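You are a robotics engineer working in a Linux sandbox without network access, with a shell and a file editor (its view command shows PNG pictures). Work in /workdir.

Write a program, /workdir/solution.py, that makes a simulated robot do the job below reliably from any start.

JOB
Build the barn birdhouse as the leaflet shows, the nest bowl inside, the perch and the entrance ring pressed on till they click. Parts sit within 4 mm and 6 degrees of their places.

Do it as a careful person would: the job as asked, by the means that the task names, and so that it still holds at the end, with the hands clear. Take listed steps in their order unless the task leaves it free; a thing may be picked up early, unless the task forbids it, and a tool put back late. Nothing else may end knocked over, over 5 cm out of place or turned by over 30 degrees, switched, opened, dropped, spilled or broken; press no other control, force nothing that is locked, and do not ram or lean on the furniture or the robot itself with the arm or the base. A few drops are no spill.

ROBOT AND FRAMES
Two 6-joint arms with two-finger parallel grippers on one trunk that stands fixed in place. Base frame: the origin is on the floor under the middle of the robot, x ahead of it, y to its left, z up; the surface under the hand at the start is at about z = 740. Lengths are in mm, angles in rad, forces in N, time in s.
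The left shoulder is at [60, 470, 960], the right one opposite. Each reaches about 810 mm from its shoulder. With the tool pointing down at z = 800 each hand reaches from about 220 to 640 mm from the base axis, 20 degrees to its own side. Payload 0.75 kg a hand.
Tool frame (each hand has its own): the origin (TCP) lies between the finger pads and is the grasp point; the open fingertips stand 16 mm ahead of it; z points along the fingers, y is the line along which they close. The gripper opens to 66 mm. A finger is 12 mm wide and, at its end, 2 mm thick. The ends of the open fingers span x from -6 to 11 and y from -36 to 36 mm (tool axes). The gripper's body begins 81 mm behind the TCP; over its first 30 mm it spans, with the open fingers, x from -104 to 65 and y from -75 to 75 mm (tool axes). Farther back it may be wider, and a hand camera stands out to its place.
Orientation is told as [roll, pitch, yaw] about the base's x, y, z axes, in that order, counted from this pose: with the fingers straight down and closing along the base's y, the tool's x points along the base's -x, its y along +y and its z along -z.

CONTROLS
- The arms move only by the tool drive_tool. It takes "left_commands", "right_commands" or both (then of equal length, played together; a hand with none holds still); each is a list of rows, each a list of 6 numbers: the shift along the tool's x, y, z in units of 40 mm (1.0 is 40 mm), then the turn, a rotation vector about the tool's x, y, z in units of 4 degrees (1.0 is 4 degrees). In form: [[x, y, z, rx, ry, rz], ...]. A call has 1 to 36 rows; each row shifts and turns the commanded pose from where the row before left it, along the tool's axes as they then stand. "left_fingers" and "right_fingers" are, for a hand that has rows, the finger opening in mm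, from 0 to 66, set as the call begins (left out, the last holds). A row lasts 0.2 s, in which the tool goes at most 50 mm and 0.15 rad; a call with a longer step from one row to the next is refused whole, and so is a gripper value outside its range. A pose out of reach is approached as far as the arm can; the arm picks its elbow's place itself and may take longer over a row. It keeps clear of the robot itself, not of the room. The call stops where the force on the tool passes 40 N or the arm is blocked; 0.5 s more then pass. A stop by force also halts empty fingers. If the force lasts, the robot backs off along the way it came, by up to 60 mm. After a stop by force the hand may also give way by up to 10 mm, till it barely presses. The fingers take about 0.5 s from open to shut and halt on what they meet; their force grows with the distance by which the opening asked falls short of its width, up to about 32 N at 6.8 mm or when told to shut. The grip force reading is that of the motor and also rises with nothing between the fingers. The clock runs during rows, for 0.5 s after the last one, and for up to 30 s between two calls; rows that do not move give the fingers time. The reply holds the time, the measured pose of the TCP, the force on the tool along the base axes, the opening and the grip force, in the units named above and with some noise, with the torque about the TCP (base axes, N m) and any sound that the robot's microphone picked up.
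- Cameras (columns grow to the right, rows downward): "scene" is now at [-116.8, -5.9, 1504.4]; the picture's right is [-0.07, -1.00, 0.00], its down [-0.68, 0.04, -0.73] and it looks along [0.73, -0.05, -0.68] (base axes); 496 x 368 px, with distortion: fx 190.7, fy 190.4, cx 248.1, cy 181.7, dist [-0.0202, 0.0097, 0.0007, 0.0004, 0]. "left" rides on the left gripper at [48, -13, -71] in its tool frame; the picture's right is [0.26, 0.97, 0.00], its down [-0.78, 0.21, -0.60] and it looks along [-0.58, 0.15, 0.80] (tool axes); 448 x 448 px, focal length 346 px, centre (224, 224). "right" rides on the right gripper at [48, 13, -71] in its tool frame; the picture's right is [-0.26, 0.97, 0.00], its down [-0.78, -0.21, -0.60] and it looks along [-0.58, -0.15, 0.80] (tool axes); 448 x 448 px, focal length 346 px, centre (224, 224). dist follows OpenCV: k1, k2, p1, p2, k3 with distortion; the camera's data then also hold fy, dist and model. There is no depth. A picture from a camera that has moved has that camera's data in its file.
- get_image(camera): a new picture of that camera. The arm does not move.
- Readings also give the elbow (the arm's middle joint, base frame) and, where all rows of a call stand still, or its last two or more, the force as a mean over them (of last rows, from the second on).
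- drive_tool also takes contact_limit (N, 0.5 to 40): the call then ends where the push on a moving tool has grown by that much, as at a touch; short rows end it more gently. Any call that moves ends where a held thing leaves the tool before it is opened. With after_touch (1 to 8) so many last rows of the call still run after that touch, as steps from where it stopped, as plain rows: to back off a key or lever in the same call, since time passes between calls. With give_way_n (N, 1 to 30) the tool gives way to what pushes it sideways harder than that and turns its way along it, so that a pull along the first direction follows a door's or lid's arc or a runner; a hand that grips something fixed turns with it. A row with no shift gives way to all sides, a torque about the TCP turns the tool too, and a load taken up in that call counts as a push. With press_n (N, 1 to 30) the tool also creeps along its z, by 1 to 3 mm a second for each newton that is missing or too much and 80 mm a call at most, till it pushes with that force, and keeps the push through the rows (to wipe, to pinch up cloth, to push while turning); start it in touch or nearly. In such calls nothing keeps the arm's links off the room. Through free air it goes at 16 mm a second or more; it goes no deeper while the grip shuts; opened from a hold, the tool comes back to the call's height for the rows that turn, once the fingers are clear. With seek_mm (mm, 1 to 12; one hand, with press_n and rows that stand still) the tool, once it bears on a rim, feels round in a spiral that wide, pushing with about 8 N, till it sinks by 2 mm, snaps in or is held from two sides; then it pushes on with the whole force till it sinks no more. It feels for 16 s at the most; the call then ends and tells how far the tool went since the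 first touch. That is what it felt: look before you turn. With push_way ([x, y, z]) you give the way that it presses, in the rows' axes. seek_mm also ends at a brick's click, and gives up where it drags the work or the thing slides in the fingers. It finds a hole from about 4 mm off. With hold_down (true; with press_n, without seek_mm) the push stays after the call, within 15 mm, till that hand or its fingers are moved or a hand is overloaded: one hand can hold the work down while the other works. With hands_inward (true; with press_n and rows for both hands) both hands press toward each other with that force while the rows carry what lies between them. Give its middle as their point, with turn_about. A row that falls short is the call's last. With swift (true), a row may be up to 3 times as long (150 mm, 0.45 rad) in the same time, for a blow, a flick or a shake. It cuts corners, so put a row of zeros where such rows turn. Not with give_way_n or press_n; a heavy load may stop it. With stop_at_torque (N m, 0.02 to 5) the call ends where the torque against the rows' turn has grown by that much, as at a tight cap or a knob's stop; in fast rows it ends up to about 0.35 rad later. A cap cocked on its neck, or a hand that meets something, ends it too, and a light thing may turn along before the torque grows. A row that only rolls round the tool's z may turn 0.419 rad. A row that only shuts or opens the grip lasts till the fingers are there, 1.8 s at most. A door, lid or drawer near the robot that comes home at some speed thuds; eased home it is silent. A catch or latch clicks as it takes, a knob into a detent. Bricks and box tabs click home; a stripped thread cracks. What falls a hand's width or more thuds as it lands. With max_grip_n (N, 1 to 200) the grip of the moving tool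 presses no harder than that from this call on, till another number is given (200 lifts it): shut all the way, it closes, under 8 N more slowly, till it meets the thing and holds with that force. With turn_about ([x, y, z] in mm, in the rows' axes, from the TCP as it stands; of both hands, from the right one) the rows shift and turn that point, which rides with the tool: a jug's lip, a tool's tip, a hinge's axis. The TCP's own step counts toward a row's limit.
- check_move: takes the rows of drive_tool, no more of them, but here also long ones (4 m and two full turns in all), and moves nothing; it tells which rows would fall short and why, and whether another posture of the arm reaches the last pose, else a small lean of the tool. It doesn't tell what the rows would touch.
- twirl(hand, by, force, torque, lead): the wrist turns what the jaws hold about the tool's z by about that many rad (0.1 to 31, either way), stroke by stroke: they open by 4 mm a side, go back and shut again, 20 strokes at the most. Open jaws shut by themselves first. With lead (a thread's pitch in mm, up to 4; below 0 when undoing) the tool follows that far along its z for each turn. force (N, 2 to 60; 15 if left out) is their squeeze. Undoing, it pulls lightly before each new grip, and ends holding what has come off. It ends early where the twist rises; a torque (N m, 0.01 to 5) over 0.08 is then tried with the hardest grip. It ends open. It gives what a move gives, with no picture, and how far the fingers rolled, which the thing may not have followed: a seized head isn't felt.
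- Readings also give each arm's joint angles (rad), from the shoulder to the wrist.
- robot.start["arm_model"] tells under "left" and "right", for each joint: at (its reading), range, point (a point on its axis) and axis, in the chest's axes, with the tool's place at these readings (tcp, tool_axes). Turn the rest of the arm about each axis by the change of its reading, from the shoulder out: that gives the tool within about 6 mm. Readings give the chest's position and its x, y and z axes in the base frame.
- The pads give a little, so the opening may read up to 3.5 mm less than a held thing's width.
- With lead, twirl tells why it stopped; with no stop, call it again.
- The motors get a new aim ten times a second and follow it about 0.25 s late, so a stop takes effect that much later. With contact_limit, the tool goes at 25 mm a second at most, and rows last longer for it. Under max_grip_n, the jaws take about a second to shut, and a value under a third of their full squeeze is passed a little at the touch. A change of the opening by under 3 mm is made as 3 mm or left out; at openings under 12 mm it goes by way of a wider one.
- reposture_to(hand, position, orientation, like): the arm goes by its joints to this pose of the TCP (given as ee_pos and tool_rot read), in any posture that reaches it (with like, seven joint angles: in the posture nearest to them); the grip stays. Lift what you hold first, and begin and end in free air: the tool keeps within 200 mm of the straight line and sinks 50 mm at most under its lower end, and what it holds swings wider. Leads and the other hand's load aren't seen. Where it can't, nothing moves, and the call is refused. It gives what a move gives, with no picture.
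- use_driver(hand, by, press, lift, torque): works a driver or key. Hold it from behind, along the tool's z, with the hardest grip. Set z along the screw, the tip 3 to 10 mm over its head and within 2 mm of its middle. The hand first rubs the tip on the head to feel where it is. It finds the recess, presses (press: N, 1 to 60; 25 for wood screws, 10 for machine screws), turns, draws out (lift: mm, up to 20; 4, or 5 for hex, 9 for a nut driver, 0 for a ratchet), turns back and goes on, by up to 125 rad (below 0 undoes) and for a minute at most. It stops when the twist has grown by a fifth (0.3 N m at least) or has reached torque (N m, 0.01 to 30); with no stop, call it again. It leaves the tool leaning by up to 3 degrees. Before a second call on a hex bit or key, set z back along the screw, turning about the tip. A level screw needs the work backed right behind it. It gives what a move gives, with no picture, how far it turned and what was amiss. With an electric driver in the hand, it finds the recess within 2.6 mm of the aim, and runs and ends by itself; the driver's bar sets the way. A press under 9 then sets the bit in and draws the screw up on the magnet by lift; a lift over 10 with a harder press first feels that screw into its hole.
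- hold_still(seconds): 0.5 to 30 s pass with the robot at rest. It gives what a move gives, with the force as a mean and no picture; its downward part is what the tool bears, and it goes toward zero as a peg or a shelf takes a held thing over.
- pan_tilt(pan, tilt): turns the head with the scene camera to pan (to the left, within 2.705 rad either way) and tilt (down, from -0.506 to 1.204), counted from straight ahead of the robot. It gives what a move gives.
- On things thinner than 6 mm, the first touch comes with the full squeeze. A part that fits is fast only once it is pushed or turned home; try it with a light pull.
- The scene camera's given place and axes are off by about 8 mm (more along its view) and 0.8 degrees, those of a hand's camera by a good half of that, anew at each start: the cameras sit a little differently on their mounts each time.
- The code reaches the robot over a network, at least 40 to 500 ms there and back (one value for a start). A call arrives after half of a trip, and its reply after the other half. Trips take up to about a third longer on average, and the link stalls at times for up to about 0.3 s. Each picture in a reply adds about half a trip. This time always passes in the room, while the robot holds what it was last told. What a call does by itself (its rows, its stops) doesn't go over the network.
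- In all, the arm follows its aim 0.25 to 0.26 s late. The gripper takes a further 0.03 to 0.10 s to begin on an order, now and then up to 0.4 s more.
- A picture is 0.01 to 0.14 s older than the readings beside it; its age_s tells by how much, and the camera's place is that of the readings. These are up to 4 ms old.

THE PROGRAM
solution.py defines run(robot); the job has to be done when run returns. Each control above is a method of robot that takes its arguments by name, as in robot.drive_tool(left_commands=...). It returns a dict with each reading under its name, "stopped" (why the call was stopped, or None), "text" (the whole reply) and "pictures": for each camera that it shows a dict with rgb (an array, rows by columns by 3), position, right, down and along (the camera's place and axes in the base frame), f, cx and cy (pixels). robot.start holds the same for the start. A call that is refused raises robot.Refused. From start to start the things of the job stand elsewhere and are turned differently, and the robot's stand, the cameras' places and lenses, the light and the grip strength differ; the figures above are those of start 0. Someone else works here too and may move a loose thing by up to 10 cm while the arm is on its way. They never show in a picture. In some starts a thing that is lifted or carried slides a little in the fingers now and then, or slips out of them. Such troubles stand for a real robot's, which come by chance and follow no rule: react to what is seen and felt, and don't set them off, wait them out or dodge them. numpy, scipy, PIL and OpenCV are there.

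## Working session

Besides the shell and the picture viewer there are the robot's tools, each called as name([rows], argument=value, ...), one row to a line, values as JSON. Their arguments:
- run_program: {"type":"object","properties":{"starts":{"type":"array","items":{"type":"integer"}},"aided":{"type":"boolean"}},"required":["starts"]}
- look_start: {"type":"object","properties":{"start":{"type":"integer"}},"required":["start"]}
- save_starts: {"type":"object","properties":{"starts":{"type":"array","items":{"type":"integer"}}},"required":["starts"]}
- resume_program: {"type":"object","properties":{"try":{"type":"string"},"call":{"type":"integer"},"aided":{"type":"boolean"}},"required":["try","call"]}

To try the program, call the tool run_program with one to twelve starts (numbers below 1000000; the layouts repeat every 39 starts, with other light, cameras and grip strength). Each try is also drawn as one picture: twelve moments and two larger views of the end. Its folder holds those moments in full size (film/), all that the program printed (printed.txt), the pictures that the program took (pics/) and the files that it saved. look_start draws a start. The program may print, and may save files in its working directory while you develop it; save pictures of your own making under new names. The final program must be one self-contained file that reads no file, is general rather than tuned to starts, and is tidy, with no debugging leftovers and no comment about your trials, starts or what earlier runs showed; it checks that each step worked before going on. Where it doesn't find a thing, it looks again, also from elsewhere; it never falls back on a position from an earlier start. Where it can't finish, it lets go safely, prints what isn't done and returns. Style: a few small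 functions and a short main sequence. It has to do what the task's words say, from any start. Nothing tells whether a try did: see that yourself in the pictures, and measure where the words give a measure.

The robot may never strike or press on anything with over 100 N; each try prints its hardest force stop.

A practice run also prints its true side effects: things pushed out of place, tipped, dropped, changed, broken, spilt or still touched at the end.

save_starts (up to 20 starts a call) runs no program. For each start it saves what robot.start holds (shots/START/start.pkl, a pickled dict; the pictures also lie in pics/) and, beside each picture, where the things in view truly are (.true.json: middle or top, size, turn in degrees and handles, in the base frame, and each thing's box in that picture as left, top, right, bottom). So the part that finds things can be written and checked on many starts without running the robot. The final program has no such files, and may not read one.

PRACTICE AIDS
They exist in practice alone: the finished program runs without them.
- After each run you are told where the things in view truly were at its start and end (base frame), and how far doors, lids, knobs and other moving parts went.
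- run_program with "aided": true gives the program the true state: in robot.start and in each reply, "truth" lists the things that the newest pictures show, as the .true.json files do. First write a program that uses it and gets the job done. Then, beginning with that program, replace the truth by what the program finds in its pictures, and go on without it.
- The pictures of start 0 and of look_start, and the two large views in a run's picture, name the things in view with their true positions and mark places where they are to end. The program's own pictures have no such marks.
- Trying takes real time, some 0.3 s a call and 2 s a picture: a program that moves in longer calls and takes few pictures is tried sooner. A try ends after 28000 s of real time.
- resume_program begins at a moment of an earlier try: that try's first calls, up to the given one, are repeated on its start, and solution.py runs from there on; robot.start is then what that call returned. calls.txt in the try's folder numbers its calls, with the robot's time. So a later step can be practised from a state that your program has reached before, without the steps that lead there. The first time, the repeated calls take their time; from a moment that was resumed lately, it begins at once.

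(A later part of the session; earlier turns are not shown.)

```bash
cd /workdir && cat src/s1_geometry.py src/s2_shapes.py
```

```text
"""Builds the barn birdhouse with two arms and their hand cameras."""
import contextlib
import copy
import functools
import heapq
import itertools

import cv2
import numpy as np
from scipy.spatial.transform import Rotation

# ---------------------------------------------------------------- geometry

EYE = np.eye(4)
X, Y, Z = np.eye(3)
norm = np.linalg.norm
inv = np.linalg.inv


class Trouble(Exception):
    """A step did not work out."""


def pose(turn=np.eye(3), place=(0, 0, 0)):
    out = np.eye(4)
    out[:3, :3], out[:3, 3] = turn, place
    return out


def shift(*place):
    return pose(place=np.hstack(place))


def spin(axis, degrees):
    return pose(Rotation.from_rotvec(np.radians(degrees) * unit(axis)).as_matrix())


def unit(vector):
    return np.asarray(vector, float) / (norm(vector, axis=-1, keepdims=True) + 1e-12)


def carry(frame, points):
    return np.asarray(points, float) @ frame[:3, :3].T + frame[:3, 3]


def to_pose(twist):
    return pose(cv2.Rodrigues(np.array(twist[3:], float))[0], twist[:3])


def to_twist(frame):
    return np.r_[frame[:3, 3], Rotation.from_matrix(frame[:3, :3]).as_rotvec()]


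def about(point, motion):
    return shift(point) @ motion @ shift(-np.asarray(point, float))


def adjoint(frame):
    """Maps a small motion given in the frame to the same motion in its parent."""
    turn = frame[:3, :3]
    return np.block([[turn, np.cross(frame[:3, 3], turn.T).T], [np.zeros((3, 3)), turn]])


def gap(first, second):
    """Distance (mm) and angle (degrees) between two poses."""
    twist = to_twist(inv(first) @ second)
    return norm(twist[:3]), np.degrees(norm(twist[3:]))


def between(first, second, share):
    return first @ to_pose(to_twist(inv(first) @ second) * share)


def spread(mm, degrees):
    """Covariance of a pose from its standard deviations."""
    return np.diag(np.r_[np.ones(3) * mm, np.ones(3) * np.radians(degrees)] ** 2)


# ---------------------------------------------------------------- the kit's shapes

UPRIGHT = spin(X, 90)
SLOPE = 30
EAVE = np.array([58, 105.4])
UPHILL = np.array([-np.cos(np.radians(SLOPE)), np.sin(np.radians(SLOPE))])
OUTWARD = np.array([UPHILL[1], -UPHILL[0]])
NOTCH, HOLE, PEG, TAB = 123.5, 88.3, 46.3, 12.6


def rect(width, height, x=0, y=0):
    return np.array([[-1, -1], [1, -1], [1, 1], [-1, 1]]) * [width / 2, height / 2] + [x, y]


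def circle(radius, x=0, y=0, corners=28):
    angle = np.arange(corners) * 2 * np.pi / corners
    return np.c_[x + radius * np.cos(angle), y + radius * np.sin(angle)]


def mirrored(half):
    return np.vstack([half, (np.array(half) * [-1, 1])[::-1]])


def level(outline, z):
    return np.c_[outline, np.full(len(outline), float(z))]


class Shape:
    """Painted faces and sampled edges for the cameras, boxes for clearance."""

    def __init__(self, *boxes):
        self.faces, self.edges = [], np.zeros((0, 3, 3))
        self.boxes = np.array(boxes, float).reshape(-1, 2, 3)

    def edge(self, start, end, facing=np.zeros(3)):
        count = max(1, round(norm(end - start) / 2))
        points = start + np.outer((np.arange(count) + .5) / count, end - start)
        rows = np.stack(np.broadcast_arrays(points, unit(end - start), facing), 1)
        self.edges = np.concatenate([self.edges, rows])

    def loop(self, corners):
        for start, end in zip(corners, np.roll(corners, -1, 0)):
            self.edge(start, end)
        return self

    def face(self, outline, z, paint, frame=EYE, holes=()):
        loops = [carry(frame, level(loop, z)) for loop in [outline, *holes]]
        self.faces.append((loops, paint))
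        for corners in loops:
            self.loop(corners)
        return self

    def skirt(self, low, high, paint, frame=EYE):
        low, high = carry(frame, low), carry(frame, high)
        for i in range(len(low)):
            self.faces.append(([np.array([low[i - 1], low[i], high[i], high[i - 1]])], paint))
            before, after = unit(low[i - 1] - low[i - 2]), unit(low[i] - low[i - 1])
            rounded = before @ after > .9
            facing = unit(np.cross(before + after, high[i - 1] - low[i - 1]))
            self.edge(low[i - 1], high[i - 1], facing * rounded)
        return self

    def prism(self, outline, z0, z1, paint, side=None, frame=EYE, holes=(), ends=((), ())):
        self.face(outline, z0, paint, frame, [*holes, *ends[0]])
        self.face(outline, z1, paint, frame, [*holes, *ends[1]])
        for loop in [outline, *holes]:
            self.skirt(level(loop, z0), level(loop, z1), side or paint, frame)
        return self

    def pit(self, outline, z0, z1, paint):
        return self.skirt(level(outline, z0), level(outline, z1), paint).face(outline, z1, paint)

    def decal(self, outline, paint, layer=1, holes=()):
        for side in (-1, 1):
            self.face(outline, side * (4 + .03 * layer), paint, UPRIGHT, holes)
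        return self

    def hull(self):
        """Points on the boxes' surfaces, to test the clearance of a carried part."""
        grids = [itertools.product(*[np.linspace(a, b, 2 + int((b - a) / 14)) for a, b in box.T])
                 for box in self.boxes]
        return np.array(list(itertools.chain(*grids)))


def floor_shape():
    slots = [rect(72.7, 8.7, 0, s * 54) for s in (-1, 1)] + [rect(8.7, 56.7, s * 54) for s in (-1, 1)]
    shape = Shape([(-80, -100, -26), (80, 80, 0)])
    lawn, seat = rect(160, 180, 0, -10), circle(22.6)
    shape.face(lawn, 0, "green", holes=slots + [seat]).pit(lawn, 0, -26, "wood")
    for slot in slots:
        shape.pit(slot, 0, -13, "shade")
    shape.pit(seat, 0, -13.5, "wood").face(rect(100, 100), .03, "wood", holes=[seat])
    return shape.face(rect(32, 41.6, 0, -79.2), .03, "wood")


def wall_shape():
    outline = mirrored([(27, -TAB), (28, 1 - TAB), (28, 0), (49.5, 0), (49.5, 103.5)])
    shape = Shape([(-49.5, -4, 0), (49.5, 4, 103.5)], [(-28, -4, -TAB), (28, 4, 0)])
    shape.prism(outline, -4, 4, "red", "white", UPRIGHT).decal(rect(35, 35, 0, 60.4), "white")
    for a in (-1, 1):
        shape.decal(rect(4.2, 103.5, a * 47.4, 51.75), "white")
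        for b in (-1, 1):
            shape.decal(rect(14, 14, a * 8, 60.4 + b * 8), "navy", 2)
    return shape


def gable_shape(front):
    roof = [(0, 0), (17, 0), (17, 10), (18, 11), (31.7, 11), (32.7, 10), (32.7, 0), (58.3, 0)]
    half = [(35, -TAB), (36, 1 - TAB), (36, 0), (58, 0)]
    half += [EAVE + s * UPHILL + h * OUTWARD for s, h in roof] + [(7.5, NOTCH)]
    boxes = [[(-58, -4, 0), (58, 4, 108)], [(-36, -4, -TAB), (36, 4, 0)], [(-48, -4, 108), (48, 4, NOTCH)],
             [(7.5, -4, NOTCH), (40, 4, 133)], [(-40, -4, NOTCH), (-7.5, 4, 133)]]
    if front:
        boxes += [[(-16, -10, HOLE - 16), (16, -4, HOLE + 16)], [(-3, -13, PEG - 3), (3, -4, PEG + 3)]]
    holes = [circle(14, 0, HOLE)] if front else []
    shape = Shape(*boxes).prism(mirrored(half), -4, 4, "red", "white", UPRIGHT, holes)
    for side in (-1, 1):
        shape.decal(rect(4.6, 104, side * 55.7, 52), "white")
    if front:
        shape.prism(circle(17.1, 0, HOLE), 4.03, 10, "wood", frame=UPRIGHT, holes=holes)
        shape.prism(circle(3, 0, PEG, 16), 4.03, 12.8, "wood", frame=UPRIGHT)
    return shape


def panel_shape():
    holes = [rect(9.7, 16.3, side * 54.2, 4.2) for side in (-1, 1)]
    return Shape([(-76, -4, -37), (76, 4, 37)]).prism(rect(152, 74), -4, 4, "navy", None, UPRIGHT, holes)


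def beam_shape():
    shape = Shape([(-7, -76, 0), (7, 76, 24)], [(-7, -49, -4), (7, 49, 0)], [(-5, -5, 24), (5, 5, 35)])
    shape.prism(rect(14, 152), 0, 24, "white").pit(rect(14, 98), 0, -4, "white")
    return shape.prism(rect(10, 10), 24.03, 35, "wood")


def cupola_shape():
    socket = rect(10.8, 10.8)
    shape = Shape([(-14, -14, 0), (14, 14, 28)], [(-5, -5, 28), (5, 5, 35)])
    shape.prism(rect(28, 28), 0, 28, "white", ends=([socket], [])).pit(socket, 0, 11, "shade")
    return shape.prism(rect(10, 10), 28.03, 35, "wood")


def hat_shape():
    socket, slot = rect(10.6, 10.6), rect(12.8, 6.6)
    shape = Shape([(-19, -19, 0), (19, 19, 7.5)], [(-13, -13, 7.5), (13, 13, 23.5)])
    shape.prism(rect(38, 38), 0, 7.5, "teal", ends=([socket], [])).pit(socket, 0, 7.5, "deep")
    shape.prism(rect(26, 26), 7.53, 23.5, "teal", ends=([], [slot]))
    return shape.pit(slot, 23.5, 10.5, "deep")


def vane_shape():
    outline = [(4.2, -12.7), (6, -10.9), (6, 0), (9, 0), (9, 3.7), (7, 6.7), (16.5, 14.8), (17.8, 29),
               (23.6, 31.7), (16.7, 40.3), (11.5, 40.5), (7, 33), (4.2, 23.5), (-6, 24), (-13, 33),
               (-17.5, 38.7), (-25.4, 32.5), (-23.7, 18.3), (-14.8, 13.4), (-7, 6.7), (-9, 3.7), (-9, 0),
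               (-6, 0), (-6, -10.9), (-4.2, -12.7)]
    shape = Shape([(-25, -3, 13), (23, 3, 40)], [(-9, -3, 0), (9, 3, 13)], [(-6, -3, -12.7), (6, 3, 0)])
    return shape.prism(np.array(outline), -3, 3, "yellow", frame=UPRIGHT)


def ring_shape():
    shape = Shape([(-24, -10, -6), (24, 10, 6)], [(-10, -24, -6), (10, 24, 6)], [(-18, -18, -6), (18, 18, 6)])
    return shape.prism(circle(24), -6, 6, "white", holes=[circle(17.3)])


def perch_shape():
    rim, socket, cap = circle(6.5, corners=20), circle(3.3, corners=16), circle(5, corners=20)
    shape = Shape([(-6, -6, -18), (6, 6, 18)]).face(rim, -18, "yellow", holes=[socket])
    shape.skirt(level(rim, -18), level(rim, 16.5), "yellow").pit(socket, -18, -8, "ochre")
    return shape.skirt(level(rim, 16.5), level(cap, 18), "yellow").face(cap, 18, "yellow")


def bowl_shape():
    foot, rim = circle(21.3), circle(26.6)
    shape = Shape([(-26, -12, 13), (26, 12, 34)], [(-12, -26, 13), (12, 26, 34)], [(-20, -20, 0), (20, 20, 34)])
    shape.skirt(level(foot, 13), level(foot, 0), "brown").face(circle(18.7), 3, "lining")
    return shape.skirt(level(foot, 13), level(rim, 34), "brown").loop(level(rim, 34))


def finger_section(opening, side, z):
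    """The four corners of a finger's cross-section at z in the tool's frame."""
    share = (16 - z) / 51
    back, front, inner, outer = np.array([-1.2, 8.8, 0, 1.8]) + share * np.array([-18.2, 10.1, 4.9, 22.6])
    corners = np.array([(back, inner), (front, inner), (front, outer), (back, outer)])
    return level((corners + [0, opening / 2]) * [1, side], z)


def fingers_shape(opening):
    shape = Shape()
    for side in (-1, 1):
        tip, middle, root = [finger_section(opening, side, z) for z in (16, -30, -62)]
        shape.skirt(tip, middle, "black").face(tip[:, :2], 16, "black")
        shape.faces += Shape().skirt(middle, root, "black").faces
    return shape


def board_shape():
    """The project board with its racks, and the leaflet behind it."""
    shape = Shape([(-170, -400, -6), (170, 400, 0)]).face(rect(340, 800), 0, "board")
    for name, size in RACKS.items():
        x, y = RACKED[name][:2, 3]
        shape.prism(rect(*size, x, y), .03, 12, "wood")
        shape.boxes = np.r_[shape.boxes, [level(rect(*size, x, y), 0)[[0, 2]] + [[0, 0, 0], [0, 0, 12]]]]
    steps = [[(200 + 28 * k, -330, 67 * k - 6), (400, 300, 67 * k + 61)] for k in range(4)]
    shape.boxes = np.r_[shape.boxes, steps]
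    return shape


def stock_shape():
    """Walls and gables as they stand in their racks."""
    shape = Shape()
    for name in ("near wall", "far wall", "flower gable", "front gable"):
        part, frame = SHAPES[name], RACKED[name]
        shape.faces += [([carry(frame, loop) for loop in loops], paint) for loops, paint in part.faces]
        shape.edges = np.r_[shape.edges, part.edges @ frame[:3, :3].T + np.outer([1, 0, 0], frame[:3, 3])]
    return shape


TABLE, BOARD = 740, 746
RACKED = {name: shift(x, y, z) @ spin(Z, yaw) for name, x, y, z, yaw in [
    ("far wall", 30, 322, TAB, -90), ("near wall", 30, 178, TAB, -90),
    ("flower gable", 130, 325, TAB, -90), ("front gable", 130, 180, TAB, -90),
    ("first panel", 60, -255, 37, -90), ("second panel", 130, -255, 37, -90), ("vane", -25, -202, 12.7, 90)]}
RACKS = {"far wall": (20, 68), "near wall": (20, 68), "flower gable": (20, 84), "front gable": (20, 84),
         "first panel": (20, 164), "second panel": (20, 164), "vane": (18, 24)}
SHAPES = {
    "floor": floor_shape(), "bowl": bowl_shape(), "far wall": wall_shape(), "near wall": wall_shape(),
    "flower gable": gable_shape(False), "front gable": gable_shape(True), "perch": perch_shape(),
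    "ring": ring_shape(), "beam": beam_shape(), "first panel": panel_shape(), "second panel": panel_shape(),
    "cupola": cupola_shape(), "hat": hat_shape(), "vane": vane_shape(), "board": board_shape()}
```

```bash
cd /workdir && cat src/s3_vision.py src/s4_kinematics.py src/s5_world.py
```

```text
# ---------------------------------------------------------------- pictures

# Mean and spread of a paint's log brightness, log(red / green) and log(blue / green) on a face that looks up.
PAINTS = {
    "any": ((4.7, .17, -.25), (.8, .4, .4)),
    "board": ((4.85, .21, -.28), (.27, .045, .05)),
    "table": ((5.15, .15, -.26), (.25, .045, .06)),
    "wood": ((5.12, .19, -.33), (.32, .06, .08)),
    "white": ((5.36, .05, -.1), (.32, .05, .06)),
    "red": ((4.75, 1.05, -.33), (.35, .28, .16)),
    "green": ((4.65, -.49, -.74), (.33, .16, .18)),
    "teal": ((4.75, -.7, .02), (.33, .28, .11)),
    "deep": ((4.05, -.95, .06), (.4, .5, .15)),
    "yellow": ((4.92, .31, -1.08), (.33, .14, .3)),
    "ochre": ((4.2, .35, -.9), (.45, .2, .4)),
    "brown": ((4.48, .32, -.4), (.3, .09, .12)),
    "lining": ((4.3, .21, -.19), (.33, .07, .09)),
    "navy": ((4.38, .02, .05), (.33, .08, .12)),
    "shade": ((4.42, -.05, -.41), (.4, .3, .14)),
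    "black": ((4.15, .05, -.07), (.38, .06, .08)),
}
PAINT = {name: i for i, name in enumerate(PAINTS)}
MEAN, SPREAD = np.array(list(PAINTS.values()), np.float32).transpose(1, 0, 2)
PLAIN = np.array([PAINT[paint] for paint in "any board table white green teal yellow navy lining".split()]
                 + [PAINT[paint] + .5 for paint in "wood red teal yellow brown black".split()])
SIDELONG = np.float32([-.6, .08, -.09])


def expected(paint):
    """A paint's colour. The paint number's fraction grows as its face turns away from the light."""
    whole = np.asarray(paint).astype(int)
    return MEAN[whole] + SIDELONG * np.float32(2 * (paint - whole))[..., None]


def likeness(tint, paint):
    return np.exp(-.25 * (((tint - expected(paint)) / SPREAD[np.asarray(paint).astype(int)]) ** 2).sum(-1))


class Picture:
    """A camera's picture with its lens and the colour features."""

    def __init__(self, data, cast):
        self.rgb = data["rgb"]
        self.size = np.array(self.rgb.shape[1::-1])
        self.focal, self.centre = data["f"], np.array([data["cx"], data["cy"]]) - .5
        axes = np.c_[data["right"], data["down"], data["along"]]
        self.told = pose(Rotation.from_matrix(axes).as_matrix(), data["position"])
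        self.light = ((self.rgb / 255) ** 2.2).astype(np.float32)
        red, green, blue = cv2.split(cv2.GaussianBlur(self.rgb.astype(np.float32), (0, 0), .7) + 8)
        self.tint = np.log(np.dstack([(red + green + blue) / 3, red / green, blue / green])) - np.float32(cast)

    def classes(self):
        """The likeliest paint of each pixel."""
        odds = [likeness(self.tint, paint) ** 2 / SPREAD[int(paint)].prod() for paint in PLAIN]
        return PLAIN.astype(int)[np.argmax(odds, 0)]

    def project(self, points):
        return points[..., :2] / np.maximum(points[..., 2:], 3) * self.focal + self.centre

    def rays(self, pixels):
        flat = (np.asarray(pixels, float) - self.centre) / self.focal
        return np.concatenate([flat, np.ones_like(flat[..., :1])], -1)

    def inside(self, pixels, margin):
        return ((pixels > margin) & (pixels < self.size - 1 - margin)).all(-1)

    def render(self, items, onto=None):
        """Nearness (1 / depth) and paint of each pixel for shapes posed in the camera's frame."""
        near, paints = np.zeros((2, *self.size[::-1]), np.float32) if onto is None else np.array(onto)
        for shape, frame in items:
            for loops, paint in shape.faces:
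                loops = [carry(frame, loop) for loop in loops]
                depths, pixels = loops[0][:, 2], [self.project(loop) for loop in loops]
                low = np.maximum(np.floor(pixels[0].min(0)), 0).astype(int)
                high = np.minimum(np.ceil(pixels[0].max(0)) + 1, self.size).astype(int)
                if depths.max() < 5 or (high <= low).any():
                    continue
                moment = loops[0].T @ np.roll(loops[0], -1, 0)
                normal = (moment - moment.T)[[1, 2, 0], [2, 0, 1]]
                normal /= normal @ loops[0][0] + 1e-9
                dim = np.clip(1.001 + unit(normal) @ self.told[2, :3], 0, 1.3) / 2
                mask = np.zeros((high - low)[::-1], np.uint8)
                cv2.fillPoly(mask, [np.int32((loop - low) * 16) for loop in pixels], 1, shift=4)
                u, v = [(np.arange(low[k], high[k]) - self.centre[k]) * normal[k] / self.focal for k in (0, 1)]
                value = np.clip(u + v[:, None] + normal[2], 1 / depths.max(), 1 / max(depths.min(), 5))
                window = np.s_[low[1]:high[1], low[0]:high[0]]
                front = (mask > 0) & (value > near[window])
                near[window][front], paints[window][front] = value[front], PAINT[paint] + dim
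        return near, paints


def sample(image, pixels, way=cv2.INTER_LINEAR):
    pixels = pixels.astype(np.float32)
    return cv2.remap(image, pixels[..., 0], pixels[..., 1], way, borderMode=cv2.BORDER_REPLICATE)


class Outline:
    """The visible edges of a posed shape, and how well the picture bears them out nearby."""

    def __init__(self, picture, shape, frame, backdrop, most=360):
        near, paints = picture.render([(shape, frame)], backdrop)
        self.shown, self.paints = near > backdrop[0], paints
        points, along, facing = shape.edges.transpose(1, 0, 2)
        seen = carry(frame, points)
        pixels = picture.project(seen)
        tangent = picture.project(carry(frame, points + along * .1)) - pixels
        farthest = sample(cv2.erode(near, np.ones((3, 3))), pixels[None], cv2.INTER_NEAREST)[0]
        keep = (seen[:, 2] > 20) & picture.inside(pixels, 4) & (farthest * (seen[:, 2] - .7) < 1)
        keep &= np.abs((facing @ frame[:3, :3].T * unit(seen)).sum(1)) < .12
        keep &= norm(tangent, axis=1) * seen[:, 2] > .025 * picture.focal
        keep = np.flatnonzero(keep)
        keep = keep[::1 + len(keep) // most]
        self.picture, self.count = picture, len(keep)
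        self.points, self.pixels, self.depth = points[keep], pixels[keep], seen[keep, 2]
        self.normal = unit(tangent[keep])[:, ::-1] * [-1, 1]
        if self.count:
            sides = self.pixels[:, None] + self.normal[:, None] * np.array([[-2.2], [2.2]])
            self.sides = sample(paints, sides, cv2.INTER_NEAREST)
            self.unlike = np.abs(self.sides[:, 0] - self.sides[:, 1]) > .2
        across = (np.c_[self.normal, -(self.normal * picture.rays(self.pixels)[:, :2]).sum(1)]
                  * picture.focal / self.depth[:, None]) @ frame[:3, :3]
        self.slope = np.c_[across, np.cross(self.points, across)]

    def scan(self, reach):
        """Scores half-pixel steps across every edge sample."""
        self.steps = np.arange(-reach - 2.5, reach + 2.51, .5)
        line = self.pixels[:, None] + self.normal[:, None] * self.steps[:, None]
        aside = self.normal[:, None, ::-1] * [1, -1]
        light = sum(sample(self.picture.light, line + k * aside, cv2.INTER_CUBIC) for k in (-1, 0, 1)) / 3
        tint = sample(self.picture.tint, line)
        self.steps = self.steps[5:-5]
        self.rise = norm(light[:, 6:-4] - light[:, 4:-6], axis=2)
        contrast = self.rise / (norm(light[:, 5:-5], axis=2) + .03)
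        left, right = self.sides[:, :1], self.sides[:, 1:]
        before, after = tint[:, :-10], tint[:, 10:]
        fits = (likeness(before, left) + .1) * (likeness(after, right) + .1)
        swapped = likeness(before, right) * likeness(after, left)
        self.score = np.tanh(contrast / .12) ** 2 * fits ** .5 * fits / (fits + swapped * self.unlike[:, None])
        peak = np.zeros_like(self.rise, bool)
        peak[:, 1:-1] = (self.rise[:, 1:-1] >= self.rise[:, 2:]) & (self.rise[:, 1:-1] > self.rise[:, :-2])
        self.score *= peak

    def support(self, offsets, blur):
        """Mean score of each row of pixel offsets, forgiving errors of about blur pixels."""
        soft = self.score.copy()
        for k in range(1, min(int(5 * blur), len(self.steps) - 1) + 1):
            fade = np.exp(-.5 * (k / 2 / blur) ** 2)
            soft[:, k:] = np.maximum(soft[:, k:], self.score[:, :-k] * fade)
            soft[:, :-k] = np.maximum(soft[:, :-k], self.score[:, k:] * fade)
        index = np.clip(np.rint((offsets - self.steps[0]) * 2).astype(int), 0, len(self.steps) - 1)
        return soft[np.arange(self.count), index].mean(-1)

    def nearest(self, offsets, blur):
        """Offset and score of the best edge near the expected offset of every sample."""
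        rows = np.arange(self.count)
        weighed = self.score * np.exp(-.5 * ((self.steps - offsets[:, None]) / blur) ** 2)
        best = np.clip(weighed.argmax(1), 1, len(self.steps) - 2)
        a, b, c = [self.rise[rows, best + k] for k in (-1, 0, 1)]
        fine = np.clip(.25 * (a - c) / np.minimum(a - 2 * b + c, -1e-9), -.25, .25)
        return self.steps[best] + fine, self.score[rows, best]


def search(outline, mean, cover, rng):
    """The likeliest small motion of the shape, by sampling ever more narrowly."""
    centre, width, penalty = mean, cover * 1.3, inv(cover) * .6 / min(outline.count, 120)
    for _ in range(6):
        draws = rng.multivariate_normal(centre, width, 700, method="eigh")
        blur = np.sqrt(np.mean(((outline.slope @ width) * outline.slope).sum(1)))
        value = outline.support(draws @ outline.slope.T, np.clip(blur * .35, .7, 4))
        value -= (((draws - mean) @ penalty) * (draws - mean)).sum(1) * .25
        best = draws[np.argsort(-value)[:25]]
        centre, width = best[:12].mean(0), np.cov(best.T) * .9 + width * .08
        if blur < 1.5:
            break
    return centre


def polish(outline, twist, mean, cover):
    """Least squares on the nearest edges. Gives the motion and the picture's share of the equations."""
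    error = np.hypot(.35, .17 * outline.picture.focal / outline.depth)
    for blur in (2, 1.5, 1, 1):
        found, score = outline.nearest(outline.slope @ twist, blur)
        miss = (found - outline.slope @ twist) / (error * blur * 1.2)
        weight = np.minimum(score * 2, 1) / (1 + miss ** 2) ** 2
        scaled = outline.slope.T * weight / error ** 2 / max(1, weight.sum() / 40)
        matrix, vector = scaled @ outline.slope, scaled @ found
        twist = np.linalg.solve(matrix + inv(cover), vector + inv(cover) @ mean)
    contrast = norm(np.diff(expected(outline.sides), axis=1)[:, 0] / [.7, .4, .4], axis=1)
    telling = np.clip(contrast ** 2, .15, 1)
    return twist, matrix, vector, (score * np.exp(-.25 * miss ** 2)) @ telling / telling.sum()


class Fit:
    """A shape's pose in the camera's frame, refined on the picture from an uncertain guess."""

    def __init__(self, picture, shape, guess, cover, backdrop, seed=0):
        self.frame, self.quality, self.count, self.surprise, self.fill = guess, 0, 0, 0, 0
        rng, width = np.random.default_rng(seed), cover
        for turn in range(3):
            outline = Outline(picture, shape, self.frame, backdrop)
            self.count = outline.count
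            if outline.count < 8:
                self.quality = 0
                return
            doubt = np.sqrt(((outline.slope @ width) * outline.slope).sum(1))
            outline.scan(int(np.clip(np.percentile(doubt, 90) * 3 + 3, 4, 40)))
            mean = to_twist(inv(self.frame) @ guess)
            twist = search(outline, np.zeros(6), width, rng) if doubt.mean() > .8 else np.zeros(6)
            twist, self.matrix, vector, self.quality = polish(outline, twist, mean, cover)
            self.vector = vector - self.matrix @ twist
            self.frame = self.frame @ to_pose(twist)
            moved = np.abs(outline.slope @ twist).mean()
            width = inv(inv(cover) + self.matrix / (1 + moved ** 2 * 4))
            if moved < .7:
                break
        self.fill = likeness(picture.tint[outline.shown], outline.paints[outline.shown]).sum() / (outline.shown.sum() + 1)
        offset = to_twist(inv(guess) @ self.frame)
        self.surprise = np.sqrt(offset @ inv(cover) @ offset)

# ---------------------------------------------------------------- the arms' kinematics

HANDS = ("left", "right")
OTHER = dict(zip(HANDS, HANDS[::-1]))
SHOULDER = {"left": np.array([60, 470, 959.9]), "right": np.array([60, -470, 959.9])}
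UPPER, FORE, HAND = 305.94, 300, 199.7
DOWN = np.diag([-1., 1, -1])
PAD = np.array([3.8, 0, 10])
# Joints: heading, upper arm from the vertical, elbow bend, forearm roll, wrist bend, tool roll.
LOWEST = np.array([-2, -1.2, .47, -2.95, .25, -2.95])
HIGHEST = np.array([2, 1.37, 2.5, 2.95, 2.1, 2.95])
LEVERS = np.array([500, 500, 350, 150, 200, 60])
BODY = np.array([(-5, y, -108, 28) for y in (-52, -26, 0, 26, 52)] + [
    (-80, 0, -106, 30), (-45, 0, -118, 28), (52, -14, -80, 16), (52, 14, -80, 16), (32, 0, -105, 22),
    (0, 0, -150, 36), (0, 0, -200, 36)], float)


def swivel(axis, angles):
    cross = np.cross(np.eye(3), axis)
    angles = np.asarray(angles)[..., None, None]
    return np.eye(3) + np.sin(angles) * cross + (1 - np.cos(angles)) * (cross @ cross)


def chain(hand, joints):
    """Orientations of the six links, and the places of elbow and wrist."""
    links = list(itertools.accumulate(
        [swivel(axis, joints[..., k]) for k, axis in enumerate((Z, Y, Y, Z, Y, Z))], np.matmul))
    elbow = SHOULDER[hand] + links[1][..., 2] * UPPER
    return links, elbow, elbow + links[2][..., 2] * FORE


def forward(hand, joints):
    links, _, wrist = chain(hand, joints)
    tool = np.zeros(joints.shape[:-1] + (4, 4)) + EYE
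    tool[..., :3, :3], tool[..., :3, 3] = links[5], wrist + links[5][..., 2] * HAND
    return tool


def backward(hand, tool):
    tool = np.asarray(tool)
    x, y, z = np.moveaxis(tool[..., :3, 3] - tool[..., :3, 2] * HAND - SHOULDER[hand], -1, 0)
    bend = np.arccos(np.clip((x * x + y * y + z * z - UPPER ** 2 - FORE ** 2) / (2 * UPPER * FORE), -1, 1))
    heading = np.arctan2(y, x)
    lift = np.arctan2(np.hypot(x, y), z) - np.arctan2(FORE * np.sin(bend), UPPER + FORE * np.cos(bend))
    rest = swivel(Y, -lift - bend) @ swivel(Z, -heading) @ tool[..., :3, :3]
    return np.stack([heading, lift, bend, np.arctan2(rest[..., 1, 2], rest[..., 0, 2]),
                     np.arccos(np.clip(rest[..., 2, 2], -1, 1)),
                     np.arctan2(rest[..., 2, 1], -rest[..., 2, 0])], -1)


def screws(hand, joints):
    """Motion of the tool (at the base frame's origin) for a small turn of each joint."""
    links, elbow, wrist = chain(hand, joints)
    axes = np.array([link[:, k] for link, k in zip(links, (2, 1, 1, 2, 1, 2))])
    return np.c_[np.cross([SHOULDER[hand]] * 2 + [elbow] + [wrist] * 3, axes), axes].T


def leeway(joints):
    """How far the joints are from their limits; negative when out of reach."""
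    return np.minimum(joints - LOWEST, HIGHEST - joints).min(-1)


def spheres(hand, joints, opening):
    """Centres and radii of spheres that cover an arm, for rows of joint angles."""
    fingers = np.vstack([finger_section(opening, side, z) for side in (-1, 1) for z in (16, 8, 0, -10, -22, -36, -52, -70)])
    links, elbow, wrist = chain(hand, joints)
    local = np.vstack([fingers, BODY[:, :3]]) + [0, 0, HAND]
    arm = [wrist + (elbow - wrist) * share for share in (.17, .35, .55, .77, 1)]
    centres = np.concatenate([wrist[:, None] + local @ links[5].transpose(0, 2, 1), np.stack(arm, 1)], 1)
    return centres, np.r_[np.where(fingers[:, 2] > 12, -2.5, 0), BODY[:, 3] + 3, 36, 38, 38, 38, 45]

# ---------------------------------------------------------------- what is where

JOINT_DOUBT = np.array([.015, .008, .01, .035, .03, .035])
TRUNK = [(shift(-60, 0, 805), np.array([230, 600, 35]))] + [
    (shift(*SHOULDER[hand][:2], 920), np.array([75, 75, 90])) for hand in HANDS]


class World:
    """A Kalman filter over the joints' zero errors, the cameras' mounts and the poses of all things."""

    def __init__(self):
        names = [*HANDS, "left eye", "right eye", "scene eye", *SHAPES]
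        self.slot = {name: slice(6 * i, 6 * i + 6) for i, name in enumerate(names)}
        self.state, self.cover = np.zeros(6 * len(names)), np.zeros((6 * len(names),) * 2)
        self.parent, self.base, self.read, self.opening = {}, {}, {}, {}
        for hand in HANDS:
            self.cover[self.slot[hand], self.slot[hand]] = np.diag(JOINT_DOUBT ** 2)

    def put(self, name, parent, frame, cover):
        slot = self.slot[name]
        self.parent[name], self.base[name] = parent, frame
        self.state[slot] = self.cover[slot] = self.cover[:, slot] = 0
        self.cover[slot, slot] = cover

    def loosen(self, name, cover):
        self.cover[self.slot[name], self.slot[name]] += cover

    def slack(self, name):
        """How a thing may have slid: in the fingers, in its seat or on the board."""
        holder = self.parent[name]
        if holder in HANDS:
            move, cover = adjoint(self.pose(holder, name) @ shift(PAD)), spread(np.array([1, .2, 1]), np.array([1.5, 2, .6]))
        elif holder is None:
            move, cover = adjoint(pose(self.pose(name)[:3, :3].T)), spread(np.array([1, 1, .1]), np.array([.1, .1, .8]))
        else:
            move, cover = np.eye(6), spread(.3, np.array([1, .4, .3] if "gable" in name else [.7, .7, 1]))
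        return move @ cover @ move.T

    def slacken(self, name, scale=1):
        self.loosen(name, self.slack(name) * scale ** 2)

    def forget(self, name):
        self.parent.pop(name, None)

    def known(self):
        return [name for name in SHAPES if name in self.parent]

    def joints(self, hand):
        return self.read[hand] + self.state[self.slot[hand]]

    def shape(self, name):
        return fingers_shape(self.opening[name]) if name in HANDS else SHAPES[name]

    def locate(self, name):
        """The pose in the base frame, and how it moves with the state."""
        slope = np.zeros((6, len(self.state)))
        if name is None:
            return EYE, slope
        if name in HANDS:
            slope[:, self.slot[name]] = screws(name, self.joints(name))
            return forward(name, self.joints(name)), slope
        frame, slope = self.locate(self.parent[name])
        frame = frame @ self.base[name] @ to_pose(self.state[self.slot[name]])
        slope[:, self.slot[name]] = adjoint(frame)
        return frame, slope

    def pose(self, name, within=None):
        return inv(self.locate(within)[0]) @ self.locate(name)[0]

    def relate(self, name, within):
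        (frame, slope), (outer, outer_slope) = self.locate(name), self.locate(within)
        return inv(outer) @ frame, adjoint(inv(frame)) @ (slope - outer_slope)

    def doubt(self, name, within):
        slope = self.relate(name, within)[1]
        return slope @ self.cover @ slope.T + spread(.12, .07)

    def fuse(self, name, eye, fit):
        start = self.state.copy()
        for _ in range(3):
            frame, slope = self.relate(name, eye)
            miss = to_twist(inv(frame) @ fit.frame) + slope @ (self.state - start)
            gain = self.cover @ slope.T @ inv(np.eye(6) + fit.matrix @ self.doubt(name, eye))
            self.state = start + gain @ (fit.matrix @ miss + fit.vector)
        self.cover -= gain @ fit.matrix @ slope @ self.cover
        self.cover = (self.cover + self.cover.T) / 2

    def obstacles(self, ignore=(), ground=True):
        """Inverse poses and half sizes of all boxes, with or without the board's top."""
        boxes = list(TRUNK)
        for name in self.known():
            if name not in ignore:
                frame = self.pose(name)
                boxes += [(frame @ shift(box.mean(0)), (box[1] - box[0]) / 2)
                          for box in SHAPES[name].boxes[name == "board" and not ground:]]
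        return inv(np.array([frame for frame, _ in boxes])), np.array([half for _, half in boxes])


def distances(points, obstacles, ground=True):
    """Distance of each point from the nearest box or the table; negative inside."""
    frames, halves = obstacles
    flat = points.reshape(-1, 3).astype(np.float32)
    out = flat[:, 2] - TABLE * ground
    for frame, half in zip(frames.astype(np.float32), halves.astype(np.float32)):
        beyond = np.abs(flat @ frame[:3, :3].T + frame[:3, 3]) - half
        outside = np.maximum(beyond, 0)
        inside = np.minimum(np.maximum(np.maximum(beyond[:, 0], beyond[:, 1]), beyond[:, 2]), 0)
        out = np.minimum(out, np.sqrt(np.einsum("ij,ij->i", outside, outside)) + inside)
    return out.reshape(points.shape[:-1])


class Room:
    """The free space for one arm, with the other arm and all things as they stand."""

    def __init__(self, world, hand, ignore=(), rival=None):
        self.hand, other = hand, OTHER[hand]
        self.obstacles = world.obstacles(ignore)
        rival = world.joints(other)[None] if rival is None else np.atleast_2d(rival)
        centres, radii = spheres(other, rival, world.opening[other])
        keep = (radii > 0) | (np.arange(len(radii)) % 4 == 2)
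        self.rival = centres[:, keep].reshape(-1, 3), np.tile(np.maximum(radii[keep], 9), len(rival))

    def free(self, points):
        centres, radii = self.rival
        squares = (points ** 2).sum(-1)[..., None] - 2 * points @ centres.T + (centres ** 2).sum(-1)
        return np.minimum(distances(points, self.obstacles), (np.sqrt(np.abs(squares)) - radii).min(-1))

    def clearance(self, joints, opening, load=None):
        """Least clearance of the arm, and of the points that it carries, for each row of joint angles."""
        joints = np.atleast_2d(joints)
        centres, radii = spheres(self.hand, joints, opening)
        if load is not None:
            tools = forward(self.hand, joints)
            centres = np.concatenate([centres, load @ tools[:, :3, :3].transpose(0, 2, 1) + tools[:, None, :3, 3]], 1)
            radii = np.r_[radii, np.zeros(len(load))]
        return (self.free(centres) - radii).min(1)
```

```bash
cd /workdir && cat src/s6_arm.py src/s7_eyes.py
```

```text
# ---------------------------------------------------------------- moving an arm

PARK = {"left": np.array([-.25, -.45, 1.95, 0, 1.45, 0]), "right": np.array([.25, -.45, 1.95, 0, 1.45, 0])}
DRAG = np.array([2.6, 17.6, 7.4, 2, 2, 2.5]) / 1000
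OPEN = 66


def read_pose(reply, hand):
    turn = Rotation.from_euler("xyz", reply[hand + "_tool_rot"]).as_matrix()
    return pose(turn @ DOWN, reply[hand + "_ee_pos"])


def rows_between(first, second, mm):
    """Joint rows from the first posture (left out) to the second, about mm apart."""
    count = 1 + int(np.abs((second - first) * LEVERS.clip(300)).max() / mm)
    return np.linspace(first, second, count + 1)[1:]


def route(room, start, goal, opening, load=None, margin=22):
    """Postures joined by straight joint moves that keep clear of everything."""
    ends = np.minimum(room.clearance([start, goal], opening, load) - 2, margin)

    def passable(first, second):
        rows = rows_between(first, second, 22)
        need = [end + .1 * norm((rows - joints) * LEVERS, axis=1) for end, joints in zip(ends, (start, goal))]
        need = np.minimum(np.minimum(*need), margin)
        return all((room.clearance(rows[k::3], opening, load) >= need[k::3]).all() for k in range(min(3, len(rows)))[::-1])

    def raised(joints):
        tool = forward(room.hand, joints)
        ways = [Z * 60, Z * 140, Z * 50 - tool[:3, 2] * 50, Z * 110 - tool[:3, 2] * 90, -tool[:3, 2] * 70]
        return [*backward(room.hand, [shift(way) @ tool for way in ways]), joints - [0, .15, 0, 0, 0, 0],
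                joints - [0, .4, -.15, 0, 0, 0]]

    rng = np.random.default_rng(0)
    vias = raised(start) + raised(goal) + [PARK[room.hand]]
    vias += [start + (goal - start) * rng.uniform(0, 1, 6) + rng.normal([0, -.3, .1, 0, 0, 0], .25) for _ in range(30)]
    vias = [via for via in vias if leeway(via) > 0 and room.clearance(via, opening, load)[0] > 8]
    nodes = np.array([start, goal] + vias)
    length = norm((nodes[:, None] - nodes) * LEVERS, axis=2) + 40
    queue, done = [(length[0, 1], 0, [0])], set()
    while queue:
        _, cost, way = heapq.heappop(queue)
        if way[-1] in done or len(way) > 1 and not passable(nodes[way[-2]], nodes[way[-1]]):
            continue
        if way[-1] == 1:
            return nodes[way]
        done.add(way[-1])
        for node in set(range(len(nodes))) - done:
            total = cost + length[way[-1], node]
            heapq.heappush(queue, (total + length[node, 1], total, way + [node]))
    if margin > 8:
        return route(room, start, goal, opening, load, margin - 8)
    raise Trouble(f"the {room.hand} arm finds no free way")


class Arm:
    """Drives one arm in true joint angles, making up for the friction in its soft joints."""

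    def __init__(self, robot, world, hand):
        self.robot, self.world, self.hand = robot, world, hand
        self.sag, self.drag, self.sense = np.array([0, -.004, -.001, 0, 0, 0]), DRAG, np.zeros(6)
        self.command, self.load = read_pose(robot.start, hand), None
        self.note(robot.start)
        self.aim = self.joints()

    def joints(self):
        return self.world.joints(self.hand)

    def tool(self):
        return forward(self.hand, self.joints())

    def note(self, reply):
        for hand in HANDS:
            self.world.read[hand] = backward(hand, read_pose(reply, hand))
            self.world.opening[hand] = reply[hand + "_gripper_width"]
        self.reply = reply

    def send(self, commands, fingers=None):
        """Plays rows of commanded joint angles."""
        zero = self.joints() - self.world.read[self.hand]
        poses = [self.command]
        for target in forward(self.hand, np.atleast_2d(commands) - zero):
            mm, degrees = gap(poses[-1], target)
            count = 1 + int(max(mm / 48, degrees / 8.2))
            poses += [between(poses[-1], target, (k + 1) / count) for k in range(count)]
        rows = [to_twist(inv(a) @ b) * np.repeat([1 / 40, 45 / np.pi], 3) for a, b in zip(poses, poses[1:])]
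        grip = {} if fingers is None else {self.hand + "_fingers": float(fingers)}
        self.heard = ""
        for first in range(0, len(rows), 36):
            chunk = np.array(rows[first:first + 36]).tolist()
            self.note(self.robot.drive_tool(**{self.hand + "_commands": chunk}, **grip))
            self.heard += str(self.reply.get("heard", ""))
            self.command = poses[first + len(chunk)]
            if self.reply["stopped"]:
                self.command, self.aim = read_pose(self.reply, self.hand), self.joints()
                self.sense = np.zeros(6)
                raise Trouble(f"the {self.hand} arm was stopped")
            if "out of reach" in self.reply["text"]:
                self.command, self.aim = read_pose(self.reply, self.hand), self.joints()
                raise Trouble(f"the {self.hand} arm fell short")

    def lead(self, joints):
        """The command that takes the joints on to these angles, across their dead bands."""
        change, self.aim = joints - self.aim, joints
        self.sense = np.where(np.abs(change) * LEVERS > .12, np.sign(change), self.sense)
        return joints + self.sag + self.sense * self.drag

    def learn(self, before):
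        """Corrects sag and drag by where the joints came to rest after a free move."""
        short = np.clip(self.aim - self.joints(), -.02, .02) * np.abs(self.sense)
        stuck = np.abs(self.joints() - before) < .0006
        short = np.where(stuck, np.clip(short * 2, -.004, .004), short)
        self.sag = self.sag + short * [.35, .6, .4, .35, .35, .3]
        self.drag = np.clip(self.drag + np.clip(short * self.sense, -.004, .004) * .1, DRAG * .4, DRAG * 1.7)

    def follow(self, rows, fingers=None, free=True):
        """Plays rows of joint angles. A move in touch goes on from the last aim, a free one from where the arm is."""
        before = self.joints()
        self.aim = before if free else self.aim
        commands = [self.lead(joints) for joints in rows]
        self.send(commands + commands[-1:], fingers)
        if free:
            self.learn(before)

    def settle(self, tool, point=(0, 0, 0), within=.8, axis=Z):
        """Corrects the pose till the point (in the tool's frame) is in place, most exactly across the axis."""
        total = np.zeros(3)
        for _ in range(8):
            now = self.tool()
            miss, turn = carry(tool, point) - carry(now, point), gap(now, tool)[1]
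            total += miss
            log('      settle', miss, round(turn, 2))
            if norm(miss - .6 * (miss @ axis) * axis) < within and turn < within + .2 or norm(total) > 2 * norm(miss) + 6:
                return
            self.sense = np.zeros(6)
            self.follow(backward(self.hand, [tool]))

    def line(self, tool, mm):
        distance, degrees = gap(self.tool(), tool)
        count = 1 + int(max(distance, degrees * 3) / mm)
        rows = backward(self.hand, [between(self.tool(), tool, (k + 1) / count) for k in range(count)])
        if leeway(rows).min() < -.07 or np.abs(np.diff(np.r_[[self.joints()], rows], axis=0)).max() > .6:
            raise Trouble(f"the {self.hand} arm can't go straight there")
        return rows

    def glide(self, tool, mm=10, fingers=None, free=True):
        self.follow(self.line(tool, mm), fingers, free)

    def carried(self):
        return carry(self.world.pose(self.load, self.hand), HULLS[self.load]) if self.load else None

    def travel(self, goal, fingers=None):
        """Goes round everything to a posture; after a stop by force it goes on more slowly."""
        opening = max(self.world.opening[self.hand], fingers or 0)
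        for pace in np.array([1, .5, .3]) * {None: 38, "floor": 20}.get(self.load, 28):
            way = route(Room(self.world, self.hand, [self.load]), self.joints(), goal, opening, self.carried())
            rows = np.vstack([rows_between(a, b, pace * min(a[2], b[2], 1)) for a, b in zip(way, way[1:])])
            braking = [rows[-2] * (1 - share) + rows[-1] * share for share in (.65, .9, 1)] if len(rows) > 1 else rows
            with contextlib.suppress(Trouble):
                return self.follow(np.vstack([rows[:-1], braking]), fingers)
        raise Trouble(f"the {self.hand} arm is held up")

    def park(self):
        if norm((self.joints() - PARK[self.hand]) * LEVERS) > 40:
            self.travel(PARK[self.hand])

    def grip(self, opening):
        self.aim, self.sense = self.joints(), np.zeros(6)
        self.send([self.aim + self.sag] * 4, opening)
        return self.world.opening[self.hand]


HULLS = {name: shape.hull() for name, shape in SHAPES.items() if name != "board"}

# ---------------------------------------------------------------- looking and finding

def rests(lift, step, span, lying=EYE):
    return [shift(0, 0, lift) @ spin(Z, yaw) @ lying for yaw in range(0, span, step)]


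# For things that lie about: their paint, the area it shows (mm2) and the ways they may rest.
LOOSE = {
    "board": ("red", (5000, 90000), [EYE]),
    "floor": ("green", (2500, 45000), rests(26, 15, 360)),
    "bowl": ("brown", (500, 5000), rests(0, 1, 1)),
    "ring": ("white", (300, 2600), rests(6, 1, 1)),
    "perch": ("yellow", (130, 900), rests(6.5, 15, 360, spin(Y, 90))),
    "beam": ("white", (700, 7500), rests(4, 10, 180) + rests(7, 10, 360, spin(Y, 90))),
    "cupola": ("white", (300, 2600), rests(0, 15, 90)),
    "hat": ("teal", (400, 3000), rests(0, 15, 180)),
}
STOCK = stock_shape()


class Eyes:
    """Takes pictures and keeps the world up to date with them."""

    def __init__(self, robot, world):
        self.robot, self.world = robot, world
        self.cast = {camera: np.zeros(3) for camera in (*HANDS, "scene")}
        self.mount = {}
        for hand in HANDS:
            self.mount[hand] = inv(read_pose(robot.start, hand)) @ Picture(robot.start["pictures"][hand], 0).told
            world.put(hand + " eye", hand, self.mount[hand], spread(4.5, .45))

    def take(self, camera):
        world = self.world
        self.picture = Picture(self.robot.get_image(camera=camera)["pictures"][camera], self.cast[camera])
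        self.eye = camera + " eye"
        if camera in HANDS:
            world.read[camera] = backward(camera, self.picture.told @ inv(self.mount[camera]))
        else:
            world.put(self.eye, None, self.picture.told, spread(7, .8))
        bare = self.backdrop(None)[1].astype(int) == PAINT["board"]
        if bare.sum() > 8000:
            self.cast[camera] += (np.median(self.picture.tint[bare], 0) - MEAN[PAINT["board"]]) * [.15, .4, .4]

    def backdrop(self, without):
        """Rendering of everything known but one thing."""
        world, view = self.world, inv(self.world.pose(self.eye))
        names = [name for name in world.known() + list(HANDS) if name != without]
        near, paints = self.picture.render([(world.shape(name), view @ world.pose(name)) for name in names])
        for hand in HANDS:
            centres, radii = spheres(hand, world.joints(hand)[None], 0)
            for centre, radius in zip(carry(view, centres[0]), radii * .9):
                if radius > 0 and centre[2] > radius * 1.5:
                    place = tuple(self.picture.project(centre).astype(int).tolist())
                    cv2.circle(near, place, int(radius * self.picture.focal / centre[2]), 1 / centre[2], -1)
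        return near, paints

    def fit(self, name, backdrop, shape=None, slack=0):
        return Fit(self.picture, shape or self.world.shape(name), self.world.pose(name, self.eye),
                   self.world.doubt(name, self.eye) + slack, backdrop)

    def measure(self, name, scales=(0, 2.5, 6)):
        """Refines a thing's pose on the last picture, allowing for more and more slip. False if it isn't there."""
        backdrop, trials = self.backdrop(name), []
        for scale, least in zip(scales, (.28, .4, .46)):
            slack = self.world.slack(name) * scale ** 2
            fit = self.last = self.fit(name, backdrop, slack=slack)
            sound = fit.count >= 20 and fit.fill > .3 and fit.surprise < 7
            trials.append(((fit.quality - least) * sound, -scale, fit, slack))
            if trials[-1][0] > .16 or fit.count < 12:
                break
        margin, _, fit, slack = max(trials)
        self.last, self.scale = fit, _
        if margin > 0:
            self.world.loosen(name, slack)
            self.world.fuse(name, self.eye, fit)
        return margin > 0

    def in_view(self, name):
        centre = carry(self.world.pose(name, self.eye), SHAPES[name].boxes[0].mean(0))
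        return 30 < centre[2] < 480 and self.picture.inside(self.picture.project(centre), 0)

    def measure_all(self, names):
        return [name for name in names if name != "board" and self.in_view(name) and self.measure(name, [0])]

    def ground(self, pixel, z):
        camera = self.world.pose(self.eye)
        ray = camera[:3, :3] @ self.picture.rays(pixel)
        return camera[:3, 3] + ray * (z - camera[2, 3]) / min(ray[2], -.05)

    def blobs(self, name, backdrop):
        """Patches of a thing's paint that nothing known accounts for."""
        paint, (least, most), _ = LOOSE[name]
        taken = cv2.dilate(np.uint8(backdrop[1] >= PAINT["wood"]), np.ones((5, 5))) > 0
        mask = np.uint8((self.picture.classes == PAINT[paint]) & ~taken)
        mask = cv2.morphologyEx(mask, cv2.MORPH_OPEN, np.ones((2, 2)))
        joined = cv2.dilate(mask, np.ones((13, 13) if name in ("board", "floor") else (3, 3)))
        count, labels = cv2.connectedComponents(joined)
        found = []
        for blob in [(labels == k) & (mask > 0) for k in range(1, count) if (labels == k).sum() > 25]:
            place = self.ground(np.argwhere(blob).mean(0)[::-1], BOARD + 15)
            area = blob.sum() * (carry(inv(self.world.pose(self.eye)), place)[2] / self.picture.focal) ** 2
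            cut = name not in ("board", "floor") and (blob[[1, -2]].any() or blob[:, [1, -2]].any())
            if least < area < most and not cut and 190 < place[0] < 800 and -720 < place[1] < 560:
                found.append((area, place, blob))
        return sorted(found, key=lambda item: -item[0])[:5]

    def overlay(self, name, shape, frame, blob, backdrop):
        """Slides a resting shape under a blob. Gives how well the two agree, and the pose."""
        view, middle, agree = inv(self.world.pose(self.eye)), np.argwhere(blob).mean(0)[::-1], 0
        for _ in range(2):
            near, paints = self.picture.render([(shape, view @ frame)], backdrop)
            shown = (paints.astype(int) == PAINT[LOOSE[name][0]]) & (near > backdrop[0])
            shown &= (paints % 1 < .25) | (LOOSE[name][0] != "white")
            if not shown.any():
                return 0, frame
            centre = np.argwhere(shown).mean(0)[::-1]
            frame = shift(self.ground(middle, BOARD + 15) - self.ground(centre, BOARD + 15)) @ frame
            shown = np.roll(shown, np.rint(middle - centre).astype(int), (1, 0))
            agree = (shown & blob).sum() / (shown | blob).sum()
        return agree, frame

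    def rest(self, name, frame, mm, degrees):
        """Notes a thing as lying on the board, on the table, or tilted over the board's edge."""
        sink, tilt = .4, .3
        if "board" in self.world.parent and name not in ("board", "floor"):
            beyond = (np.abs(carry(inv(self.world.pose("board")) @ frame, HULLS[name])[:, :2]) - [170, 400]).max(1)
            drop = 6 if beyond.min() > 4 else 2 if beyond.max() > -4 else 0
            frame = shift(0, 0, BOARD - drop - carry(frame, HULLS[name])[:, 2].min()) @ frame
            sink, tilt = (2.5, 8) if drop == 2 else (.7, .7)
        turn = adjoint(pose(frame[:3, :3].T))
        self.world.put(name, None, frame, turn @ spread(np.array([mm, mm, sink]), np.array([tilt, tilt, degrees])) @ turn.T)

    def spot(self, name):
        """Searches the whole of the last picture for a loose thing."""
        world, shape = self.world, STOCK if name == "board" else SHAPES[name]
        world.forget(name)
        backdrop, trials = self.backdrop(name), []
        for _, place, blob in self.blobs(name, backdrop):
            starts = [shift(place[:2] - (name == "board") * np.array([80, 250]), BOARD) @ rest for rest in LOOSE[name][2]]
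            laid = sorted([self.overlay(name, shape, start, blob, backdrop) for start in starts], key=lambda item: -item[0])
            for agree, frame in laid[:6]:
                if agree > max(.3, laid[0][0] * .6):
                    self.rest(name, frame, 15 if name in ("board", "floor") else 6, 2 if name == "board" else 8)
                    fit = self.fit(name, backdrop, shape)
                    whole = self.picture.inside(self.picture.project(carry(fit.frame, shape.edges[:, 0])), 0).mean()
                    sure = min(1, fit.count / 40, whole / .8, fit.fill / .55)
                    trials.append((fit.quality * sure + agree * .15, fit, frame))
                    world.forget(name)
        score, fit, frame = max(trials, key=lambda trial: trial[0], default=(0, None, None))
        if score > .45:
            self.rest(name, frame, 25, 12)
            world.fuse(name, self.eye, fit)
        return score > .45
```

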